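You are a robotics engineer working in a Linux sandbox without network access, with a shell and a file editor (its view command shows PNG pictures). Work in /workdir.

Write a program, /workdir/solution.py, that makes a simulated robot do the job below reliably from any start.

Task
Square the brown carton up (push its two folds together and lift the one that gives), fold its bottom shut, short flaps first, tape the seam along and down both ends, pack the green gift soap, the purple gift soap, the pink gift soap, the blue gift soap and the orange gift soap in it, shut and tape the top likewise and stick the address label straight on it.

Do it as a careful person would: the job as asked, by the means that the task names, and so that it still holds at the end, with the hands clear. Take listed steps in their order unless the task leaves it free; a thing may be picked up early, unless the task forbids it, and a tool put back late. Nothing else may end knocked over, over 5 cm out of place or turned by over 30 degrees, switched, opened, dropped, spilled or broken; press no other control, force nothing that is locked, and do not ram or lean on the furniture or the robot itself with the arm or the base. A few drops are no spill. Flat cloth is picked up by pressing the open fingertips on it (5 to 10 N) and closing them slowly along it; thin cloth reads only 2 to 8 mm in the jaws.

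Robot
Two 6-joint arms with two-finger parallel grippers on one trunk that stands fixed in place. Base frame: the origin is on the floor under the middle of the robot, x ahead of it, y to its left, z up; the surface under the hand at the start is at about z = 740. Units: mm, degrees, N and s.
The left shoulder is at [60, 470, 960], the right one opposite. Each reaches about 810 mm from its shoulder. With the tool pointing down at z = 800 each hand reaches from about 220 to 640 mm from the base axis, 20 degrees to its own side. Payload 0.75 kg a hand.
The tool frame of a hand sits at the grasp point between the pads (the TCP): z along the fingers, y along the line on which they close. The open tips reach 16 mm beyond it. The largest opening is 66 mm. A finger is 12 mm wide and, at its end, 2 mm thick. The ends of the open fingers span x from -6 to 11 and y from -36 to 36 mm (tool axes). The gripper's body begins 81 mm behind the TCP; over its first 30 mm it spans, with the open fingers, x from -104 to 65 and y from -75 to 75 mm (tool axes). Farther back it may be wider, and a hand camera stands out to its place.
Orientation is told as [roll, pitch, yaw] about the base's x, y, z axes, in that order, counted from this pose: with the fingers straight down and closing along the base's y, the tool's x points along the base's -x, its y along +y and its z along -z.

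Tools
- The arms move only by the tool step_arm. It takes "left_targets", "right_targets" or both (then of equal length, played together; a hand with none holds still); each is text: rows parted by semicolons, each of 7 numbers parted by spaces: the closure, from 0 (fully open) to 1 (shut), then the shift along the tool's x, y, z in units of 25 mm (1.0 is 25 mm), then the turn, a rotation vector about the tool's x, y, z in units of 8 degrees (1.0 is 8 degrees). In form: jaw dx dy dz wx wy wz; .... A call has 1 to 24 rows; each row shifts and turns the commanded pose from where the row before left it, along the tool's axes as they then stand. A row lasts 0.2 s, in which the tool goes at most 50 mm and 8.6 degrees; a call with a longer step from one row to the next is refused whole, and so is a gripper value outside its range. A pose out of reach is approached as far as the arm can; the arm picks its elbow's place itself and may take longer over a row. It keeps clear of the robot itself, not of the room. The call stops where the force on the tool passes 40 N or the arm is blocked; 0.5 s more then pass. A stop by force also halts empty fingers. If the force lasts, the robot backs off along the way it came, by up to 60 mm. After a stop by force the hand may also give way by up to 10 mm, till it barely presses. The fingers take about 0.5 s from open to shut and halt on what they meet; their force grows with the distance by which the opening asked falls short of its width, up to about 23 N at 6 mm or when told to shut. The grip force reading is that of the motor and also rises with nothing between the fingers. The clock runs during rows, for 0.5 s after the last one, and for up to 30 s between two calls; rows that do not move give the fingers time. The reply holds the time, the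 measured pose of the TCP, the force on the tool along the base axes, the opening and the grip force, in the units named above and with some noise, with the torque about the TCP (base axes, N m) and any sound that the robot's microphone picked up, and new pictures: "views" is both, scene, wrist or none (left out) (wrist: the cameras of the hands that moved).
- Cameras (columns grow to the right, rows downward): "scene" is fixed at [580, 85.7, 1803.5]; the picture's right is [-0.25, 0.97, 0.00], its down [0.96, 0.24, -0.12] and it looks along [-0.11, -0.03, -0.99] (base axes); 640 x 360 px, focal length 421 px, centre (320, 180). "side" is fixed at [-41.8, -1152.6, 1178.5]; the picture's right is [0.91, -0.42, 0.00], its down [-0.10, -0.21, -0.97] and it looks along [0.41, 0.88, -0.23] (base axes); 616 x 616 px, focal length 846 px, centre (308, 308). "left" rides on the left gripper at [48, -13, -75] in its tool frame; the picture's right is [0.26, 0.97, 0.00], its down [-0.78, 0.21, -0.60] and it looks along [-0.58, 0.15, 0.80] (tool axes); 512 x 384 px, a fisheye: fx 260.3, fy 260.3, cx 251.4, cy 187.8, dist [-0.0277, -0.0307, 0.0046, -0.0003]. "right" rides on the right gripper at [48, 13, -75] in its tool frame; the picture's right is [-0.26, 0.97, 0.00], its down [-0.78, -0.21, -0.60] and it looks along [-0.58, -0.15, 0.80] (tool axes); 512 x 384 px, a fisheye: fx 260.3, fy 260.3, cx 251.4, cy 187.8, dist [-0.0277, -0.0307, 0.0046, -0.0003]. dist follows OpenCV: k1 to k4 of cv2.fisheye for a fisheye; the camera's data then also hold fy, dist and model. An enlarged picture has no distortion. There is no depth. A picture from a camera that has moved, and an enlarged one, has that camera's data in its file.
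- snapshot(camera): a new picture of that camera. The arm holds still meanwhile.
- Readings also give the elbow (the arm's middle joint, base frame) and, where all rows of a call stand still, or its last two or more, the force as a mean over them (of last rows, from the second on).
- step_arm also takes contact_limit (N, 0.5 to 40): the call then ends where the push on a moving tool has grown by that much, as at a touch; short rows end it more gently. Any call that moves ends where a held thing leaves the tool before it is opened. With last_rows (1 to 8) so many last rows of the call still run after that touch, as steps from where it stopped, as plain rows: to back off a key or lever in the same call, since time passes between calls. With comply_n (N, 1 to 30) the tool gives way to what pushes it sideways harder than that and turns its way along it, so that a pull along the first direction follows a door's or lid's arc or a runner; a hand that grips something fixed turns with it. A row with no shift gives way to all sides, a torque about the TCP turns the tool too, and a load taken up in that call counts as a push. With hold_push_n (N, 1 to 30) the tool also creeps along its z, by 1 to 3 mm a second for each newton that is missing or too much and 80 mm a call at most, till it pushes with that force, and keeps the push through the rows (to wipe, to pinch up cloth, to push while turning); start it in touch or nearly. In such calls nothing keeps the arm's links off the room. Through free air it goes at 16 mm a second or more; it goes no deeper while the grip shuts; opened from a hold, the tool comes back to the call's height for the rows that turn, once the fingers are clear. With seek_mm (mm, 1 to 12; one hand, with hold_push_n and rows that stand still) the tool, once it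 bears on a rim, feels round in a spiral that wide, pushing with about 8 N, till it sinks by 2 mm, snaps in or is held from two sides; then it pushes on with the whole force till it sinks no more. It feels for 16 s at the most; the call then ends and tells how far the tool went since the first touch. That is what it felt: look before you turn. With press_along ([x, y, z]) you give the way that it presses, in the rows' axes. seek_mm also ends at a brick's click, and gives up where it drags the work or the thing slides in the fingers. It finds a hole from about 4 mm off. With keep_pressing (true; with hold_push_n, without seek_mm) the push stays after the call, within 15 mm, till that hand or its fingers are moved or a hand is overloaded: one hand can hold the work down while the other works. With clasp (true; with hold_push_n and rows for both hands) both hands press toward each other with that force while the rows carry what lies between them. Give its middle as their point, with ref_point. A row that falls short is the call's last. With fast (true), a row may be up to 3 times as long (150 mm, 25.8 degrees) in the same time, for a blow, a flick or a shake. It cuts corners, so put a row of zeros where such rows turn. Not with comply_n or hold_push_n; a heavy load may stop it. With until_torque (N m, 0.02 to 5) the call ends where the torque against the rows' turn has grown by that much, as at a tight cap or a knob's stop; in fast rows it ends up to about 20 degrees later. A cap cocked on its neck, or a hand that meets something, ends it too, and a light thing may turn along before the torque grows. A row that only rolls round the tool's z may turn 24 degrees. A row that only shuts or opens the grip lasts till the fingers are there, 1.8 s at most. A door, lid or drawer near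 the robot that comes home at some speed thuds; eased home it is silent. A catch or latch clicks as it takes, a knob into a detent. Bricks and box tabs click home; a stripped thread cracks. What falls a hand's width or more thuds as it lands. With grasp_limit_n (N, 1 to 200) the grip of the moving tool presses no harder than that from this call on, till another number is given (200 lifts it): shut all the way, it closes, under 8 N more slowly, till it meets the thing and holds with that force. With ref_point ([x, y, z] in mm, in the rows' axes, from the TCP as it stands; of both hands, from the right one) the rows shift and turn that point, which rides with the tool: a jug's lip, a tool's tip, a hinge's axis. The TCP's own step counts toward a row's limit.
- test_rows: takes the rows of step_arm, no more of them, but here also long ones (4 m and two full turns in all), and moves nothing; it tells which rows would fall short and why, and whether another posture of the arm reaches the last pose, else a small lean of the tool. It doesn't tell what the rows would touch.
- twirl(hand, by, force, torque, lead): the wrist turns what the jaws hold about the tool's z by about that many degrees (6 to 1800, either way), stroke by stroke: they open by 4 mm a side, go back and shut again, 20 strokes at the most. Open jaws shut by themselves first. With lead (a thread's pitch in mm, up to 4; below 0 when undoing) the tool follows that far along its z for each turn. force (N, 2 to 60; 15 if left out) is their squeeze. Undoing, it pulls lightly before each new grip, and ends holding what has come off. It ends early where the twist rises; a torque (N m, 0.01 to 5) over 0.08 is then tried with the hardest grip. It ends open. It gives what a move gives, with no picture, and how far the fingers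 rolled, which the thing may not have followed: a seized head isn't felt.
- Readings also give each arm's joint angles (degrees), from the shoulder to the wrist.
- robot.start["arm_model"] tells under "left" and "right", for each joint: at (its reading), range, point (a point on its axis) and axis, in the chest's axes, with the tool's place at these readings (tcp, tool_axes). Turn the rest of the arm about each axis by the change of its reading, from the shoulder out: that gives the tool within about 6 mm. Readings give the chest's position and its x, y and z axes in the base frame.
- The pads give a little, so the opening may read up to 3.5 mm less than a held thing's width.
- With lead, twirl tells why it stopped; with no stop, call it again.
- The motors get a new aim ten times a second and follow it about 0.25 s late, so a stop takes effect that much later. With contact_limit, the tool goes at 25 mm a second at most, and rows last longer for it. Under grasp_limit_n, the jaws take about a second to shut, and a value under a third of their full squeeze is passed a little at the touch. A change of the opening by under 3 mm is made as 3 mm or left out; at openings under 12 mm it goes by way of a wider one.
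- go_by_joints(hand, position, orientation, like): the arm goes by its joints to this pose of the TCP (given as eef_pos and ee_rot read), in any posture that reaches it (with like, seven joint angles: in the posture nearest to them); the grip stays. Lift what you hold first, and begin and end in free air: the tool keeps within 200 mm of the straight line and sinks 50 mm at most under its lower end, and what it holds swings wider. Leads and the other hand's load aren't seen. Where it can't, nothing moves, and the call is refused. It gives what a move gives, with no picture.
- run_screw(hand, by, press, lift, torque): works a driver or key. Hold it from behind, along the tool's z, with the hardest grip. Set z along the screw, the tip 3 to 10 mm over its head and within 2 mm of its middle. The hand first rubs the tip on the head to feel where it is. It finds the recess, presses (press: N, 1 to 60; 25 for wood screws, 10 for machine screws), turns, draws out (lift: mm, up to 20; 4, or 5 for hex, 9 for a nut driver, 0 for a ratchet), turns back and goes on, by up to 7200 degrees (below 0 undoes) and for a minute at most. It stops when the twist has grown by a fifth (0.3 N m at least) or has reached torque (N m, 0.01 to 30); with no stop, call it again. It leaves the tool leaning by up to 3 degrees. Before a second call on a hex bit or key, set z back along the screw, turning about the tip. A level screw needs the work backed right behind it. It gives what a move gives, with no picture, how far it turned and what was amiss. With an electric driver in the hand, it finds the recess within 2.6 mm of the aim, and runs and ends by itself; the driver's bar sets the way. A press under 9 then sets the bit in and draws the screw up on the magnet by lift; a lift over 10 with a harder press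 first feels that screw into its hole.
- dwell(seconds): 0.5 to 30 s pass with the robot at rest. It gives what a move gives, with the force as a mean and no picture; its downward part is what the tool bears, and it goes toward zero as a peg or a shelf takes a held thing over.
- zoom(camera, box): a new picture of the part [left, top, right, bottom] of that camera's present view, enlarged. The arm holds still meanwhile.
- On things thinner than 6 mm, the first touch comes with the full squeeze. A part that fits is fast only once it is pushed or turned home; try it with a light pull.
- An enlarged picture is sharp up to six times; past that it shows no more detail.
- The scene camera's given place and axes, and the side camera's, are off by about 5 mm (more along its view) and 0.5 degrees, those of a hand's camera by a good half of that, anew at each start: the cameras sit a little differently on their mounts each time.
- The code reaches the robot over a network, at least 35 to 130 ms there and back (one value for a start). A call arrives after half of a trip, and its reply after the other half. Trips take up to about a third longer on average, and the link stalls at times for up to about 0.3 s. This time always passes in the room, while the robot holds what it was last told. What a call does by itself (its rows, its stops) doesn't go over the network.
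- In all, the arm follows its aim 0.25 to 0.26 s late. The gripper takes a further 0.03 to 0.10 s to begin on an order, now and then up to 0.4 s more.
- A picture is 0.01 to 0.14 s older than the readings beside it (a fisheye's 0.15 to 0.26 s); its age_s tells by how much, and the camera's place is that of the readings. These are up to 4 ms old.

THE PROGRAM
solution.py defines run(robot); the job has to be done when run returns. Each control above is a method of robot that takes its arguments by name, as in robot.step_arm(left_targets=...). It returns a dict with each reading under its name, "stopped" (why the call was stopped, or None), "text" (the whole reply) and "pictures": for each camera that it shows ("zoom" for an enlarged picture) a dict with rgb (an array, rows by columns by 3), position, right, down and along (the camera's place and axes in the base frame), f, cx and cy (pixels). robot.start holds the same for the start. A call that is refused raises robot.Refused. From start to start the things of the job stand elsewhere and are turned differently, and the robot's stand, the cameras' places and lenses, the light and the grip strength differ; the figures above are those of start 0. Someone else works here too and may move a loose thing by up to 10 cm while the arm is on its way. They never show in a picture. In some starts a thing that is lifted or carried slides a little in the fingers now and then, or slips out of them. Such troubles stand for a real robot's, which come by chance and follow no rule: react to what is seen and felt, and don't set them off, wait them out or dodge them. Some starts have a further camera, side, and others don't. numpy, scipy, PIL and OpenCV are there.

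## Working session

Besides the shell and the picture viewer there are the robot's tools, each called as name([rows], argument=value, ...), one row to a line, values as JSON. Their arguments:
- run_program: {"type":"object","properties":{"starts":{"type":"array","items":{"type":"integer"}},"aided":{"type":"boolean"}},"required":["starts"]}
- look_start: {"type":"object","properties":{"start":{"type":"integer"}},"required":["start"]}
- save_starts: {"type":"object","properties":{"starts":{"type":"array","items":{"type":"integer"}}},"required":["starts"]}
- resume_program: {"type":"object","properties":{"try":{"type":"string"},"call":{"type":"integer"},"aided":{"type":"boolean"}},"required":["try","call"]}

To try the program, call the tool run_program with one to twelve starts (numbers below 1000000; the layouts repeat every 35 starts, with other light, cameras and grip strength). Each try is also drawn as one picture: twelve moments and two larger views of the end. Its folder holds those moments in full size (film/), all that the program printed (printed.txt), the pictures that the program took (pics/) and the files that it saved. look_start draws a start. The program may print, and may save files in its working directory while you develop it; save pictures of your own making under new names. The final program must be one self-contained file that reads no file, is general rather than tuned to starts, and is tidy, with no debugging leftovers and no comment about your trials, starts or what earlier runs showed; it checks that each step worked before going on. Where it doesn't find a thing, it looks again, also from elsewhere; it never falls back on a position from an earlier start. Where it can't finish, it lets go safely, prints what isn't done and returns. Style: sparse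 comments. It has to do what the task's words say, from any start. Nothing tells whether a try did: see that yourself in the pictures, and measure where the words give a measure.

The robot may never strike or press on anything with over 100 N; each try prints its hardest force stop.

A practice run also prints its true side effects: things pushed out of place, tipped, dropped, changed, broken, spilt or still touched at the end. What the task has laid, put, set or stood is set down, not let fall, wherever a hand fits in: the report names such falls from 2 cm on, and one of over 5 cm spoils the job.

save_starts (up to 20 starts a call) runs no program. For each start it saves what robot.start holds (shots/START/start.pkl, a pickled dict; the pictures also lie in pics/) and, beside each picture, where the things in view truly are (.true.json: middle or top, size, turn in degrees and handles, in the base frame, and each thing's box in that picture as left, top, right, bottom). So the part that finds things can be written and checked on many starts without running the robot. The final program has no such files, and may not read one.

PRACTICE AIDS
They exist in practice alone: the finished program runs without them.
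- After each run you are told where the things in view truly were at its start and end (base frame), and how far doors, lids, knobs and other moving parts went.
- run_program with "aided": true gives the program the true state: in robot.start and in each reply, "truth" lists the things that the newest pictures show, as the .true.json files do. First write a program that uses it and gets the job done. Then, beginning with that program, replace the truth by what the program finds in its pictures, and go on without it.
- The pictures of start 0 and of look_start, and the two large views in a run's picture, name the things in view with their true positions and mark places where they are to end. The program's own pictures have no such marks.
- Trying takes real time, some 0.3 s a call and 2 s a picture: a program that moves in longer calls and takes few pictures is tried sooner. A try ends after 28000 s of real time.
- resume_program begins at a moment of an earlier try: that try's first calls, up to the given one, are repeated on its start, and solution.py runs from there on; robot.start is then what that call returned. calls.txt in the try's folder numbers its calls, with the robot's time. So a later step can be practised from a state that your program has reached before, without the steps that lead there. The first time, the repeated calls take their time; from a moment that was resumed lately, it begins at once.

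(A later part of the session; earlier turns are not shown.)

```bash
cd /workdir; wc -l f/*.py; cat f/f_gun.py; grep -n "def red_patches" -A70 f/e_see.py; cat dev/pdrop.py
```

```text
  142 f/a_geo.py
  422 f/b_arm.py
  153 f/c_pic.py
  161 f/d_fit.py
  123 f/e_see.py
  208 f/f_gun.py
  473 f/g_job.py
  355 f/h_job.py
   14 f/i_run.py
 2051 total
# ------------------------------------------------------------------------------------ the tape gun

GUN_IN_HAND = frame(vec(cos(41.5), 0, -sin(41.5)), vec(0, -1, 0))
GUN_GRIP, ROLLER = vec(42, 0, -10), vec(231, -34, 0)        # from the middle of the handle
GUN_FACES = np.array(prism([(-60, -10.5), (69, -10.5), (69, 10.5), (-60, 10.5)], -15, 15)
                     + prism([(128 + 53 * cos(angle), 27 + 53 * sin(angle)) for angle in range(0, 360, 30)], -24, 24)
                     + [[(72, -14, -29), (240, -34, -29), (163, 43, -29), (72, 43, -29)]])
GUN_CARRY = vec(10, 0, 90, 0, 60, -60)
FIRST_END, SEAM, LAST_END = -1, 0, 1
TOUCHING, CLEAR = 12, 28


class Gun:
    """The tape gun in a hand, whose working point is the roller.

    Its long lever makes it nod in the jaws and pries them open; the camera and their gap tell how far.
    The roller has to lie flat, so the gun is brought into reach mostly by turning it in the plane that it
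    rolls on. It is kept off the upright, where the hand is too stiff.
    """

    # For each face: the place that is hardest to reach; tilt, lean and swing at ease and when stretched; pushes.
    FACES = {FIRST_END: (-10, (-51, 0, -1), (-47, 16, -4), (5, 7, 8)),
             SEAM: (-91, (-22, 1, -1), (-16, 6, -10), (5, 7, 8)),
             LAST_END: (-16, (61, 0, 2), (54, 14, 5), (6.5, 8, 9))}

    def __init__(self, arm, eye, box):
        self.arm, self.eye, self.box, self.sounds = arm, eye, box, arm.rig.sounds
        self.snug, self.angles, self.missed = arm.gap, {}, set()
        self.aside, self.raised = {FIRST_END: 0, SEAM: 3, LAST_END: 3}, dict.fromkeys(self.FACES, 0)
        self.believe(np.zeros(5))
        for face in self.FACES:
            self.choose_angles(face)

    def believe(self, state):
        """The state is the turn about the tool's y and z, how far the handle has slid out, and a level shift."""
        self.state, self.axes = state, rot_z(state[1]) @ rot_y(state[0]) @ GUN_IN_HAND
        self.arm.tip = self.axes @ (ROLLER - GUN_GRIP - UP * state[2]) + state[3:] @ self.arm.rot[:2]

    def pried(self):
        return 4.6 * max(self.arm.gap - self.snug, 0)

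    def see(self, face):
        """Find the gun in the hand; tell whether it was seen well enough."""
        def shape(states):
            axes = rot @ Rotation.from_euler("yz", states[:, :2], True).as_matrix() @ GUN_IN_HAND
            grip = tcp - axes[..., 2] * states[:, 2:3] + states[:, 3:] @ np.eye(2, 3)
            return np.einsum("sij,qkj->sqki", axes, GUN_FACES - GUN_GRIP) + grip[:, None, None]

        tcp, rot, _ = self.arm.forward(self.arm.q)
        nod, pry, slide = self.state[:3]
        pry, doubt = (pry, 2) if face else (.75 * self.pried(), self.pried() / 4 + 2)
        edges = Edges(self.eye.close_up(tcp + rot @ self.arm.tip / 4, 360), tcp)
        fits = [edges.fit(shape, vec(nod, pry, slide + more, 0, 0), vec(15, doubt, .7 * more, 4, 4), vec(2, 2, 1, 1, 1))
                for more in (0, 16)]
        state, score = fits[int(fits[1][1] > 1.3 * fits[0][1])]
        if not 15 < self.arm.gap < 30:
            raise Trouble("the gun slipped")
        if score > .22:
            self.believe(state)
        return score > .22

    def pose(self, at, tilt, lean, swing):
        u = self.box.u
        down, back = -UP * cos(tilt) - u * sin(tilt), -u * cos(tilt) + UP * sin(tilt)
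        rot = rot_z(swing) @ turn(u, -lean) @ np.column_stack([down, back, np.cross(down, back)])
        return To(at, rot @ self.axes.T, 1, ZERO)

    def on(self, face, along, off=None, push=0):
        """The roller's axle `off` from a face, or as far from it as it is now."""
        box, aside, along = self.box, self.aside[face], along + self.raised[face]
        at, out = (box.at(face * (LONG + 2), aside, along), face * box.u) if face else (box.at(along, aside, 0), UP)
        if off is None:
            off = (self.arm.at - at) @ out
            if abs(off - TOUCHING) > 22:
                raise Trouble("the roller has missed the carton")
        return self.pose(at + out * off, *self.angles[face]).pushing(-push * out)

    def choose_angles(self, face):
        along, easy, stretched, _ = self.FACES[face]
        for angles in np.linspace(easy, stretched, 17):
            self.angles[face] = angles + vec(0, 0, abs(face) * np.clip(self.box.corner - 90, -2, 2))
            if norm(self.arm.wrist(self.on(face, along, TOUCHING))) < REACH:
                break

    def roll(self, waypoint):
        self.arm.move(waypoint, speed=25, spin=15)
        if norm(self.arm.lag) > 28:
            raise Trouble("the roller is caught")

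    def persist(self, move):
        """A stretched arm's friction can pass for a collision, so a move through free air goes on more slowly."""
        for speed in (60, 25):
            with suppress(Trouble):
                return move(speed=speed)
        move(speed=12)

    def fly(self, *way):
        for waypoint in way:
            self.persist(lambda speed: self.arm.move(waypoint, speed=speed, spin=speed / 2))
        self.arm.sync()

    def gauge(self, face):
        if face or self.arm.row.push.any():
            self.believe(np.r_[self.state[0], (face or 1) * self.pried(), self.state[2:]])

    def lift(self, face, along):
        self.fly(self.on(face, along, CLEAR)._replace(rot=None))
        self.gauge(face)
        self.fly(self.on(face, along, CLEAR))
        self.arm.rig.trim(self.arm)

    def land(self, face, along, most):
        """Once down, the roller does not slide sideways, so it is lifted to be set right.

        A first miss comes from the gun's giving way in the jaws; only a further one shows a wrong aim.
        A gun that nods as it lands on the first end bears on the table with its roll.
        """
        arm = self.arm
        for _ in range(3):
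            nod = self.state[0]
            self.see(face)
            if arm.row.push.any():
                miss = (arm.at - self.box.top) @ self.box.n
                if -7 < miss < 7 + max(self.aside[face], 0):
                    return
                self.aside[face] = np.clip(self.aside[face] - miss / 2, -9, 9) if face in self.missed else 0
                self.missed.add(face)
                if face == FIRST_END and self.state[0] > nod + 3.5:
                    self.raised[face] = min(self.raised[face] + 7, 11)
                self.lift(face, along)
                self.see(face)
            self.choose_angles(face)
            self.lift(face, along)
            self.roll(self.on(face, along, TOUCHING))
            push = 0
            for _ in range(5):
                push = max(push, min(push + most / 3, max(most - 3, 3.5) if face and self.pried() > 4 else most))
                arm.move(self.on(face, along, push=push), To(), speed=25, spin=15)
                self.gauge(face)

    def stroke(self, face, first, last, rips):
        """Roll along a face, harder each time, until the tape has been heard to unroll that often in one piece."""
        def unrolled():
            return " ".join(self.sounds[start:]).split("snap")[0 if face == LAST_END else -1].count("rip")

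        def roll_to(along):
            self.roll(self.on(face, along, push=norm(self.arm.row.push)))
            self.gauge(face)

        start = len(self.sounds)
        for count, push in enumerate(self.FACES[face][-1]):
            if count:
                self.lift(face, last)
                self.fly(self.on(face, first, CLEAR))
            self.land(face, first, push)
            roll_to((first + last) / 2)
            roll_to(last)
            for sag in (8, 15):
                if face == FIRST_END and 0 < unrolled() < rips and self.arm.at[2] < self.box.top[2]:
                    roll_to(last + sag)
            if unrolled() >= rips:
                return True
        return False

    @property
    def cuts(self):
        return self.sounds.count("snap")

    def carry(self, *way):
        """To the first of these poses, with the gun hanging free and the wrist bent down."""
        choices = self.arm.postures(way)
        if not choices:
            raise Trouble(f"the gun cannot reach {way[0].at.round()} and on")
        self.persist(lambda speed: self.arm.glide([GUN_CARRY, choices[0][1]], 3.5 * speed))

    def bring(self):
        self.carry(self.on(SEAM, -160, 60), self.on(FIRST_END, -40, CLEAR), self.on(LAST_END, -55, CLEAR))
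        self.fly(self.pose(self.box.at(-150, 0, 0), *self.angles[FIRST_END] + vec(12, 0, 0)), self.on(FIRST_END, -46, CLEAR))
        if not self.see(FIRST_END) or self.state[2] > 10:
            raise Trouble("the gun does not sit well in the jaws")

    def over_first_edge(self):
        reached = self.arm.goal.at[2] - self.on(FIRST_END, 0, 0).at[2]
        self.fly(self.on(FIRST_END, reached + 2, CLEAR - 6), self.on(FIRST_END, CLEAR + 6, CLEAR - 8),
                 self.on(SEAM, -91, CLEAR + 4))

    def over_last_edge(self):
        self.fly(self.on(SEAM, 103, CLEAR + 4))
        self.see(SEAM)
        self.choose_angles(LAST_END)
        self.fly(self.pose(self.box.at(118, 0, CLEAR), 25, 4, 0), self.on(LAST_END, 12, CLEAR), self.on(LAST_END, -16, CLEAR))

    def cut(self):
        """Tip the blade into the tape, and take the gun off the wall."""
        arm, pressing, cuts = self.arm, self.arm.goal, self.cuts
        for tilt in (44, 39, 34):
            if self.cuts == cuts:
                self.roll(self.pose(pressing.at, tilt, *self.angles[LAST_END][1:]).pushing(pressing.push))
        arm.glide([arm.row.wanted + vec(3.5, 0, 0, 0, 0, 0)], speed=35)

    def leave(self):
        """Up by shoulder and elbow together, which a stretched arm does with the least friction."""
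        arm, above = self.arm, self.box.at(0, 0, 90)
        raised = arm.row.wanted - max(above[2] - arm.at[2], 0) * vec(0, .09, .02, 0, 0, 0)
        self.persist(lambda speed: arm.glide([raised], speed))
        self.fly(self.pose(above, 0, 5, 0))


45:def red_patches(picture, near):
46-    """The place, width and length of each red patch, taken to be as high as `near`."""
47-    points, patches = grid(near, 0, 280, 200, 2), []
48-    red, green, blue = picture.colours(points).transpose(2, 0, 1)
49-    mask = ((green < .6 * red) & (green - blue < .22 * (red - blue)) & (red > 35)).astype(np.uint8)
50-    mask = cv2.morphologyEx(cv2.morphologyEx(mask, cv2.MORPH_CLOSE, np.ones((2, 2))), cv2.MORPH_OPEN, np.ones((3, 3)))
51-    for contour in cv2.findContours(mask, cv2.RETR_EXTERNAL, cv2.CHAIN_APPROX_SIMPLE)[0]:
52-        (column, row), sides, slant = cv2.minAreaRect(contour)
53-        angle = (90 * (sides[0] <= sides[1]) - slant) % 180 - 90
54-        patches.append((Thing(points[0, 0] + 2 * vec(row, column, 0), angle), *2 * np.sort(sides)))
55-    return patches
56-
57-
58-def find_gun(picture, near):
59-    """The lying tape gun: the middle of its red handle, and the way from there along it to the roller."""
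60-    handles, hubs = [], []
61-    for patch, width, length in red_patches(picture, level(near, HANDLE_HEIGHT)):
62-        if 105 < length < 165 and 14 < width < 52:
63-            handles.append(patch.middle)
64-        elif 58 < width and length < 88:
65-            hubs.append(picture.point(picture.pixel(patch.middle), HUB_TOP))
66-    for handle, hub in product(handles, hubs):
67-        if 108 < norm((hub - handle)[:2]) < 145:
68-            gun = Thing(handle, bearing(hub - handle) - bearing(HUB))
69-            return refined(picture, gun, HANDLE, 6, 2)
70-
71-
72-def find_raised_handle(picture, near):
73-    """The front end of the handle of a gun that does not lie flat."""
74-    ends = [Thing(patch.at(length / 2, 0), patch.angle) for patch, width, length in red_patches(picture, level(near, 820))
75-            if 22 < width < 52 and length > 1.2 * width]
76-    return min(ends, key=lambda end: end.middle[0], default=None)
77-
78-
79-def find_soaps(picture, near, span):
80-    """Soaps, by their two bare ends, which are lighter than what lies round them."""
81-    points, angles = grid(level(near, SOAP_TOP), 0, span, span, 3), np.arange(0, 180, 7.5)
82-    light = np.log(picture.colours(points)[..., 1] + 20)
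83-    contrast = np.array([lighter_than_around(light, 3, a, ((-36, -26), (26, 36)), 78, 50) for a in angles])
84-    soaps = []
85-    while contrast.max() > .15:
86-        which, *cell = np.unravel_index(contrast.argmax(), contrast.shape)
87-        soap = Thing(points[tuple(cell)], angles[which])
88-        contrast[:, norm(points - soap.middle, axis=2) < 50] = 0
89-        soaps.append(refined(picture, soap, SOAP, least=.42))
90-    return [soap for soap in soaps if soap]
91-
92-
93-def likeness(picture, soap):
94-    """How much of each wrapper's hue the soap's band shows; glare makes all of them small."""
95-    rgb = picture.colours(grid(soap.middle, soap.angle, 19, 20, 2))
96-    hue, saturation, _ = cv2.cvtColor(rgb, cv2.COLOR_RGB2HSV).reshape(-1, 3).T
97-    return np.array([np.mean(saturation * np.exp(-(wrap(hue - other) / 30) ** 2)) for other in WRAPPERS.values()])
98-
99-
100-def taped_part(picture, carton):
101-    """How much of the seam is covered by the tape, which is more orange or shinier than the card beside it."""
102-    tones = np.log(picture.colours(grid(carton.top, carton.angle + 90, 100, 60, 2)) + 10)
103-    contrasts = [np.median(half[:, 21:30], axis=1) - np.median(half[:, :13], axis=1) for half in (tones, tones[:, ::-1])]
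104-    return np.mean(norm(contrasts, axis=2).max(axis=0) > .11)
105-
106-
107-def find_bounds(picture, carton):
108-    """How far ahead the table begins, and the foot of the card that stands behind the carton."""
109-    middle = level(vec(470, carton.at(-75, 0, 0)[1]), TABLE)
110-    points = grid(middle, 0, 300, 420, 2)
111-    red, _, blue = cv2.blur(picture.colours(points), (7, 3)).transpose(2, 0, 1)
112-    x, on_carton = points[:, 0, 0], norm(points - carton.top, axis=2) < 80
113-    warm = red - blue > .72 * np.median((red - blue)[on_carton])
114-    grey = 1 - blue / (red + 1) < .72 * np.median((1 - blue / (red + 1))[on_carton])
115-    grey &= (x > carton.top[0] + 60)[:, None]

def run(robot):
    import os
    n=int(os.getcwd().split('start')[-1]) if 'start' in os.getcwd() else 0
    job=Job(robot); job.attempt(job.survey); arm=job.right
    job.carton=job.rig.carton=None
    fg=job.find_gun
    def find():
        g=fg(); print('gun',(g.at(42,0)-job.gun_home.at(42,0))[:2].round(),round(g.angle-job.gun_home.angle)); return g
    job.find_gun=find
    fh=job.find_handle
    def findh():
        g=fh(); print("handle",(g.middle-job.gun_home.at(69,0))[:2].round(),round(g.angle)); return g
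    job.find_handle=findh
    fl=arm.feel
    def feel(*a):
        h=fl(*a); print('felt',round(h)); return h
    arm.feel=feel
    globals()['Gun']=lambda *a:None
    def take(): job.rig.tuck(); job.take_gun(job.free_gun()); print('taken')
    try:
        for k in range(3):
            job.attempt(take)
            if k==2: break
            arm.shift(vec(0,9*(k==0),(-25,10)[(k+n)%2]))
            with suppress(Trouble): arm.grip(.6)
            arm.load=0; arm.let_go(); print('dropped')
    except Trouble as t: print('FAIL',t)
```

```bash
cd /workdir; cat f/h_job.py; cat f/i_run.py; cat dev/t_rh.py
```

```text
    # ----------------------------------------------------------------------------- turning it over

    def turn_over(self):
        if self.carton.stance == ON_FLAPS:
            self.clasp(Carton(ON_END, self.turning_place + vec(0, 30, 0), 90), self.carton.middle - self.carton.u * 15, 0)
        if self.carton.stance == ON_END:
            self.clasp(Carton(STANDING, self.turning_place, 90), self.carton.middle - self.carton.u * 24, 90)

    def put_back(self):
        """A carton that has strayed from the taping place is out of the gun's reach."""
        goal = self.carton.moved(self.taping_place, self.taping_angle)
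        if not self.carton.is_near(goal):
            self.clasp(goal, self.carton.at(0, 0, -24), 0)

    def clasp(self, goal, middle, roll):
        """Carry the carton between the right hand's open tips and the left hand's shut ones; they can roll it, too."""
        box = self.carton
        tumble, dip, lift = (0, 63, 3) if goal.stance == box.stance else (90, 13, 22)

        def pose(arm, part, gap=None, back=0):
            swing = (goal.angle - box.angle) * part
            at = middle - arm.side * box.n * (78 + back)
            way = To(at, turn(box.n, roll) @ aim(box.angle, dip), 0)
            if gap is not None:
                way = box.tumbled(box.top + (goal.top - box.top) * part, rot_z(swing) @ turn(box.n, -tumble * part), gap)(way)
            if arm is self.right:
                return way
            square = box.angle + swing + 180
            return To(way.at, aim(square + np.clip(wrap(bearing(way.at - arm.shoulder) - square), -25, 25), dip), 1)

        def carry(arm):
            steps = [(0, None)] + [(part, lift) for part in np.linspace(0, 1, 13)] + [(1, -1)]
            return [pose(arm, part, gap).pushing(7 * arm.side * heading(box.angle + (goal.angle - box.angle) * part))
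                    for part, gap in steps]

        for arm in self.rig.arms:
            arm.approach(pose(arm, 0, back=30), *carry(arm), back=UP * 90)
        self.rig.move({arm: [pose(arm, 0, back=10)] for arm in self.rig.arms})
        self.rig.trim(*self.rig.arms)
        self.rig.move({arm: carry(arm)[:1] for arm in self.rig.arms}, speed=25)
        self.rig.move({arm: carry(arm)[1:] for arm in self.rig.arms}, speed=55, spin=20)
        self.rig.move({arm: [pose(arm, 1, -1, 3).pushing(ZERO), pose(arm, 1, 5, 22)] for arm in self.rig.arms}, speed=40)
        self.rig.move({arm: [pose(arm, 1, 110, 40)] for arm in self.rig.arms})
        self.look(goal, corner=4, flaps=8)

    def drag(self, place, angle):
        """Slide the open carton by its near short flap."""
        box, arm = self.carton, self.left
        goal = box.moved(place, angle)
        if box.is_near(goal):
            return
        arm.tip = ZERO
        way = [To(box.at(LONG, 0, 36) * (1 - t) + goal.at(LONG, 0, 36) * t,
                  aim(box.angle + (goal.angle - box.angle) * t + 180, 80)) for t in np.linspace(0, 1, 7)]
        arm.approach(way[0].by(UP * 75).shut(.35), *way, back=UP * 20)
        arm.go(way[0])
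        arm.grip(1, rows=4, grasp_limit_n=200)
        if not 1 < arm.gap < 8:
            raise Trouble("the flap is not in the jaws")
        arm.move(*way[1:], speed=50, spin=15)
        self.rig.follow({arm: way[-1:]}, tolerance=2.5)
        arm.move(To(jaw=.35, push=ZERO), To(), To())
        arm.shift(UP * 80)
        arm.empty()
        self.look(goal)

    def break_in(self):
        """The long flaps are too stiff at first to be folded without shifting the carton."""
        self.splay((62, -20, 10), (58, 30, 30), SPLAYED)

    def spread(self):
        """Long flaps that stand upright would catch on the short ones."""
        left, right = self.carton.flaps[2:]
        if max(left, right) > -12:
            self.drag(self.packing_place, 90)
            self.splay((50, 22), (47 if right > -12 else 32, 27), (-19, -27))

    def splay(self, left, right, outcome):
        """Take each long flap in a hand and bend it outward through these angles."""
        box = self.carton
        angles = {arm: (-now if abs(now) > 12 else 7, *later)
                  for arm, now, later in zip(self.rig.arms, box.flaps[2:], (left, right))}

        def pose(arm, stage, length=44):
            swing = turn(box.u, -arm.side * np.interp(stage, range(len(left) + 1), angles[arm]))
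            return To(box.at(42 + arm.side * 33, -arm.side * SHORT, -2) + swing @ UP * length, swing @ aim(box.angle - 90, 88))

        def bend(first, last):
            self.rig.move({arm: [pose(arm, stage) for stage in np.linspace(first, last, 9)[1:]]
                           for arm in self.rig.arms}, spin=20)

        for arm in self.rig.arms:
            arm.tip = ZERO
            arm.approach(pose(arm, 0, 115).shut(.3), *(pose(arm, stage / 2) for stage in range(5)), back=UP * 20)
        self.rig.move({arm: [pose(arm, 0)] for arm in self.rig.arms})
        self.rig.trim(*self.rig.arms)
        self.rig.move({arm: [To(jaw=1)] * 4 for arm in self.rig.arms}, grasp_limit_n=200)
        if not all(1 < arm.gap < 8 for arm in self.rig.arms):
            raise Trouble("a flap is not in the jaws")
        for stage in range(1, len(left) + 1):
            bend(stage - 1, stage)
            self.rig.wait(2 if stage < len(left) else .5)
        self.rig.move({arm: [To(jaw=.45)] * 3 + [pose(arm, len(left), 115)] for arm in self.rig.arms})
        for arm in self.rig.arms:
            arm.shift(UP * 40)
            arm.empty()
        self.look(box.folded(*box.flaps[:2], *outcome), flaps=5)

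    # ------------------------------------------------------------------------------------- packing

    def pack(self, colour):
        """After a slip the soap may lie lower, beside its board, or in the carton already."""
        self.rig.tuck()
        box, depth = self.carton, 7 if colour in self.inside_without else 2
        inside = self.eye.close_up(box.top, 300).colours(grid(box.at(0, 0, -50), box.angle, 60, 95, 3))
        inside = np.log(cv2.blur(inside, (3, 3)) + 10)
        change = norm(inside - self.inside_without.setdefault(colour, inside), axis=2)
        try:
            self.find_soap(colour)
        except Trouble:
            if np.mean(change > .4) < .05:
                raise
        else:
            self.put_soap(colour, depth)
        del self.soaps[colour]

    def put_soap(self, colour, depth):
        box, arm = self.carton, self.left
        along, lean, rise = SLOTS[colour]

        def above(z, dip=75):
            return To(level(box.at(along, -22, 0), z), turn(box.n, lean) @ aim(box.angle + 180, dip))

        way = [above(955, 60), above(892, 73), above(830 + rise)]
        grip, dip = self.take_soap(colour, depth, way)
        try:
            arm.move(grip.by(UP * 45).shut(), grip.by(UP * 175).shut(), way[0], speed=150)
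            self.rig.trim(arm)
            arm.move(*way[1:])
            with suppress(Trouble):
                arm.lower(above(753 + rise + 29 * cos(lean) + 25 * sin(abs(lean)) + 39 * sin(75 - dip)))
            if arm.at[2] > box.top[2] + 8:
                raise Trouble(f"the {colour} soap does not go into the carton")
        except Trouble:
            if 43 < arm.gap < 55:
                arm.move(To(level(arm.at, 955)), grip.by(UP * 175).shut(), grip.by(UP * 30).shut())
            raise
        if not 43 < arm.gap < 55:
            raise Trouble(f"the {colour} soap slipped")
        arm.grip(.11)
        arm.load = 0
        arm.move(To(arm.goal.at - arm.rot[:, 2] * 20), *way[1::-1])
        arm.empty()
        self.look(box.folded(0, 0, *SPLAYED), flaps=8)

    def take_soap(self, colour, depth, way):
        """A soap that only a hand leant sideways can reach is drawn nearer first."""
        arm, soap = self.left, self.soaps[colour]
        arm.tip = ZERO
        grip, dip = self.soap_grip(soap, depth, way)
        arm.approach(grip.by(UP * 62), grip, grip.by(UP * 175), *way, back=UP * 53)
        seen = refined(self.eye.glance(arm), soap, SOAP, 14, 12)
        if not seen:
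            raise Trouble(f"the {colour} soap is not under the hand")
        grip, slant = soap.carrying(grip, seen), abs(grip.rot[2, 1])
        arm.go(grip.by(UP * (24 + 33 * slant)), speed=60)
        arm.lower(grip.by(UP * 14 * slant))
        arm.move(grip, speed=25)
        arm.grip(1, rows=6, grasp_limit_n=16)
        if slant > .18 and norm(arm.wrist(grip)) > REACH - 30:
            nearer = 220 * slant * heading(bearing(arm.shoulder - seen.middle))
            arm.shift(nearer + UP * 3, speed=30)
            arm.grip(0)
            arm.shift(-30 * grip.rot[:, 2], UP * 80)
            self.soaps[colour] = Thing(seen.middle + nearer, seen.angle)
            return self.take_soap(colour, depth, way)
        if not 48 < arm.gap < 55:
            raise Trouble(f"the {colour} soap is not well in the jaws")
        arm.load = .11
        return grip, dip

    def find_soap(self, colour):
        """The soap on the table that lies nearest to where this one was seen last."""
        def finder(picture):
            others = [soap.middle for name, soap in self.soaps.items() if name != colour]
            soaps = [soap for soap in find_soaps(picture, near, 270) if not self.carton.roof(soap.middle[None], -8).any()
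                     and all(norm(soap.middle - other) > 12 for other in others)]
            return min(soaps, key=lambda soap: norm(soap.middle - near), default=None)

        near = self.soaps[colour].middle
        self.soaps[colour] = self.eye.find(f"the {colour} soap", finder, near, 320)

    def soap_grip(self, soap, depth, way):
        """The most upright grip across the soap that the arm can reach and carry on from."""
        def pose(azimuth, dip, side):
            upright = aim(azimuth, dip)
            rot = upright @ turn(vec(1, 0, 0), side)
            return To(soap.at(0, 0, -min(depth, 13 - abs(side) / 2)) + (upright - rot) @ TIP, rot, 0)

        def cost(choice):
            grip = pose(*choice)
            outline = grip.at + HAND_OUTLINE @ grip.rot.T
            return (10 * max(norm(arm.wrist(grip)) - REACH, 0) + 60 * any(outline[:, 2] < self.carton.roof(outline, 6))
                    - choice[1] + 2 * abs(choice[2]) + 15 * grip.rot[1, 2])

        arm = self.left
        for choice in sorted(product((soap.angle, soap.angle + 180), (75, 68, 62, 56), (0, 8, -8, 15, -15, 22, -22)),
                             key=cost):
            grip = pose(*choice)
            if any(least > 8 for least, _ in arm.postures([grip.by(UP * 115), grip, grip.by(UP * 175), *way])):
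                return grip, choice[1]
        raise Trouble("a soap is out of reach")

    # ---------------------------------------------------------------------------- folding the top

    def fold_top(self):
        """The soaps stop the short flaps at level, so they have to be held until a long flap is over them."""
        begun = self.carton.flaps[2] > 35 and self.carton.flaps[:2].min() > 45
        if self.carton.flaps[0] < 25:
            self.spread()
            self.drag(self.taping_place, self.taping_angle)
        box, left, right, pose = self.carton, self.left, self.right, self.on_long_flap
        if not begun:
            self.hold_short_flaps()
            left.approach(pose(left, -32, 50, 22), pose(left, 85, 50), back=UP * 70)
            self.rig.follow({left: [pose(left, angle, 50) for angle in np.linspace(-30, 72, 8)]})
            right.shift(right.rot[:, 2] * -40, UP * 110 - box.n * 40)
            right.empty()
        else:
            left.approach(pose(left, 20, 50, 18), pose(left, 85, 50), back=UP * 70)
            self.rig.follow({left: [pose(left, 40, 50), pose(left, 56, 50)]})
        self.rig.follow({left: [pose(left, 72, 50), pose(left, 86, 50)]})
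        left.move(self.brace().by(UP * 3).pushing(-3 * UP), speed=60)
        left.hold_down(self.brace(), 16)
        right.approach(pose(right, -32, off=22), pose(right, 85), back=UP * 70 - box.u * 20)
        self.rig.follow({right: [pose(right, angle) for angle in np.linspace(-30, 86, 9)]})
        self.leave_long_flaps()

    def hold_short_flaps(self):
        """Each hand folds one in; then the right hand's open fingers wedge between the two."""
        box, left, right = self.carton, self.left, self.right

        def pose(arm, angle):
            length = np.interp(angle, (40, 100), (48, 56 if arm is right else 38))
            at = (box.at(-arm.side * LONG, -10, -6)
                  + flap_point(arm.side * box.u, max(angle, 0), length, np.interp(angle, (-20, 0, 90), (25, 8, 2))))
            if arm is left:
                return To(at, aim(box.angle - 90, 47), 1)
            return To(at, frame(tan(15) * box.n - UP, box.u), 0)

        right.tip = vec(0, -33, 16)
        for arm in self.rig.arms:
            arm.approach(pose(arm, -20), pose(arm, 50), pose(arm, 100), back=UP * 80)
        self.rig.follow({arm: [pose(arm, angle) for angle in np.linspace(0, 100, 7)] for arm in self.rig.arms})
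        right.tip = TIP
        self.rig.follow({right: [To(box.at(along, -10, -18)) for along in (-15, -7)]}, tolerance=3)
        right.move(To(box.at(-6, -10, -26), push=-14 * UP))
        left.shift(box.u * 55 + UP * 55, box.n * 30 + UP * 60)

    # ----------------------------------------------------------------------------------- labelling

    def stick_label(self):
        untouched = self.pinch is None
        if untouched or not self.label_at(self.label_place()):
            if untouched or self.label_at(self.label, 120):
                self.put_back()
                self.take_label()
            self.lay_label()
        self.press_label()

    def label_place(self, up=1):
        return Thing(self.carton.at(0, LABEL_ACROSS, up), self.carton.angle - 90)

    def label_at(self, place, span=35):
        return find_label(self.eye.close_up(place.middle, 2 * span + 170), place.middle, span, place.angle)

    def take_label(self):
        """Pinch the corner that juts out over the feeder, and peel the label off."""
        label, arm = self.find_label(self.label.middle, 120), self.right
        arm.empty()
        arm.tip = ZERO
        grips = [To(label.at(*LABEL_GRIP, 2), frame(aim(label.angle + azimuth, 16)[:, 2], UP), .65)
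                 for azimuth in range(75, 100, 5)]
        starts = [grip.by(-50 * grip.rot[:, 2]) for grip in grips]
        arm.travel(starts[1].by(UP * 130), starts[1], grips[1])
        start = arm.first_allowed(starts)
        grip = start.by(50 * start.rot[:, 2])
        arm.go(start)
        arm.go(grip, speed=40)
        arm.grip(1, rows=5, grasp_limit_n=200)
        self.label, self.pinch = label, grip.shut()
        arm.held = np.array([(label.at(a, b) - grip.at) @ grip.rot for a in (-57, 57) for b in (-38, 38)])
        arm.shift(UP * 20, UP * 50 - heading(label.angle) * 10, speed=30)
        arm.shift(UP * 100)

    def lay_label(self):
        """Lay it beside the seam, far end first; fix that end and hold it down while the jaws peel themselves off."""
        box, arm, other, above = self.carton, self.right, self.left, self.label_place(47)
        arm.tip = ZERO
        hover = self.label.carrying(self.pinch, above)
        hover = hover._replace(rot=turn(box.n, -10) @ hover.rot)
        pin = To(box.at(-25, LABEL_ACROSS, 0), self.brace().rot, 1)
        other.travel(pin.by(UP * 100 + box.n * 120), pin)
        arm.approach(hover, hover.by(-UP * 35), back=UP * 95)
        laid = self.straighten_label(Thing(above.at(*LABEL_GRIP), above.angle)).by(-UP * 35)
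        arm.go(laid.by(UP * 20), laid, speed=30)
        other.go(pin.by(UP * 30))
        for across in (20, -14):
            other.dab(pin.by(box.n * across - box.u * 19))
        other.move(pin.by(UP * 10), pin.pushing(-8 * UP), speed=30)
        arm.grip(.85)
        arm.move(arm.first_allowed(To(laid.at - 36 * box.n, turn(box.u, dip) @ laid.rot) for dip in (12, 18, 24)), speed=25)
        arm.grip(1)
        other.shift(UP * 40, UP * 50 + box.n * 110)
        arm.shift(UP * 110)
        self.look()
        if not self.label_at(self.label_place()):
            raise Trouble("the label has not stayed on the carton")

    def straighten_label(self, goal):
        """The label may have swung round in the jaws; give the hand's pose that has its pinched corner at `goal`."""
        arm = self.right
        for _ in range(3):
            held = refined(self.eye.close_up(self.carton.top, 300), goal, drooping_label(arm.at[2]), 20, 45)
            if not held:
                raise Trouble("the label is not in the jaws")
            straight = held.carrying(arm.pose(arm.q), goal)
            if abs(held.angle - goal.angle) < 12:
                return straight
            arm.go(straight, speed=30, spin=15)
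        raise Trouble("the label cannot be held straight")

    def press_label(self):
        box, arm, place = self.carton, self.right, self.label_place()
        arm.empty()
        label = self.find_label(place.middle, 35, place.angle)
        dabs = [To(label.at(along, across), aim(box.angle, 72), 1) for along, across in (
            (0, 0), (0, 26), (-44, 26), (-44, 0), (-44, -24), (0, -24), (44, -24), (44, 0), (44, 26))]
        arm.approach(dabs[0].by(UP * 15), *dabs, back=UP * 90)
        for dab in dabs:
            arm.dab(dab)
        arm.shift(UP * 90)
        self.look()
        if abs(self.find_label(label.middle, 35, label.angle).angle - self.label_place().angle) > 6:
            raise Trouble("the label is askew")


def flap_point(inward, angle, length, off):
    """From a flap's hinge to a point `off` outside its face, when it is folded in by `angle`."""
    return length * (inward * sin(angle) + UP * cos(angle)) + off * (UP * sin(angle) - inward * cos(angle))


SPLAYED = (-4, -29)
SLOTS = dict(zip(WRAPPERS, ((-52, -20, 0), (52, 20, 0), (0, 0, 0), (-50, -18, 30), (50, 18, 30))))
LABEL_GRIP, LABEL_ACROSS = (-49, -24), -32


def run(robot):
    job = Job(robot)
    steps = job.steps()
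    for index, (_, step) in enumerate(steps):
        try:
            job.attempt(step)
        except Trouble as trouble:
            with suppress(Trouble):
                job.rig.tuck()
            print(f"Giving up: {trouble}. Not done:", "; ".join(name for name, _ in steps[index:]))
            return
    print("The carton is packed, taped and labelled.")
from tl import *
import json
for s,n,lab in ((202,152,(335,-521)),(202,153,(335,-521)),(205,132,(329,-418)),(207,122,(319,-400)),(0,1132,(331,-425))):
    f=f'/workdir/runs/157_start{s}/pics/{n}_zoom' if s else '/workdir/runs/153_start193/pics/1132_zoom'
    p=Picture(dict(json.load(open(f+'.json')),rgb=cv2.imread(f+'.png')[...,::-1].copy())); near=vec(*lab,778)+(0,109,0)
    h=find_raised_handle(p,near); print(s,h.middle-vec(*lab,0),h.angle,[(round(w),round(l),round(t.angle)) for t,w,l in red_patches(p,level(near,820))],find_gun(p,near))
```

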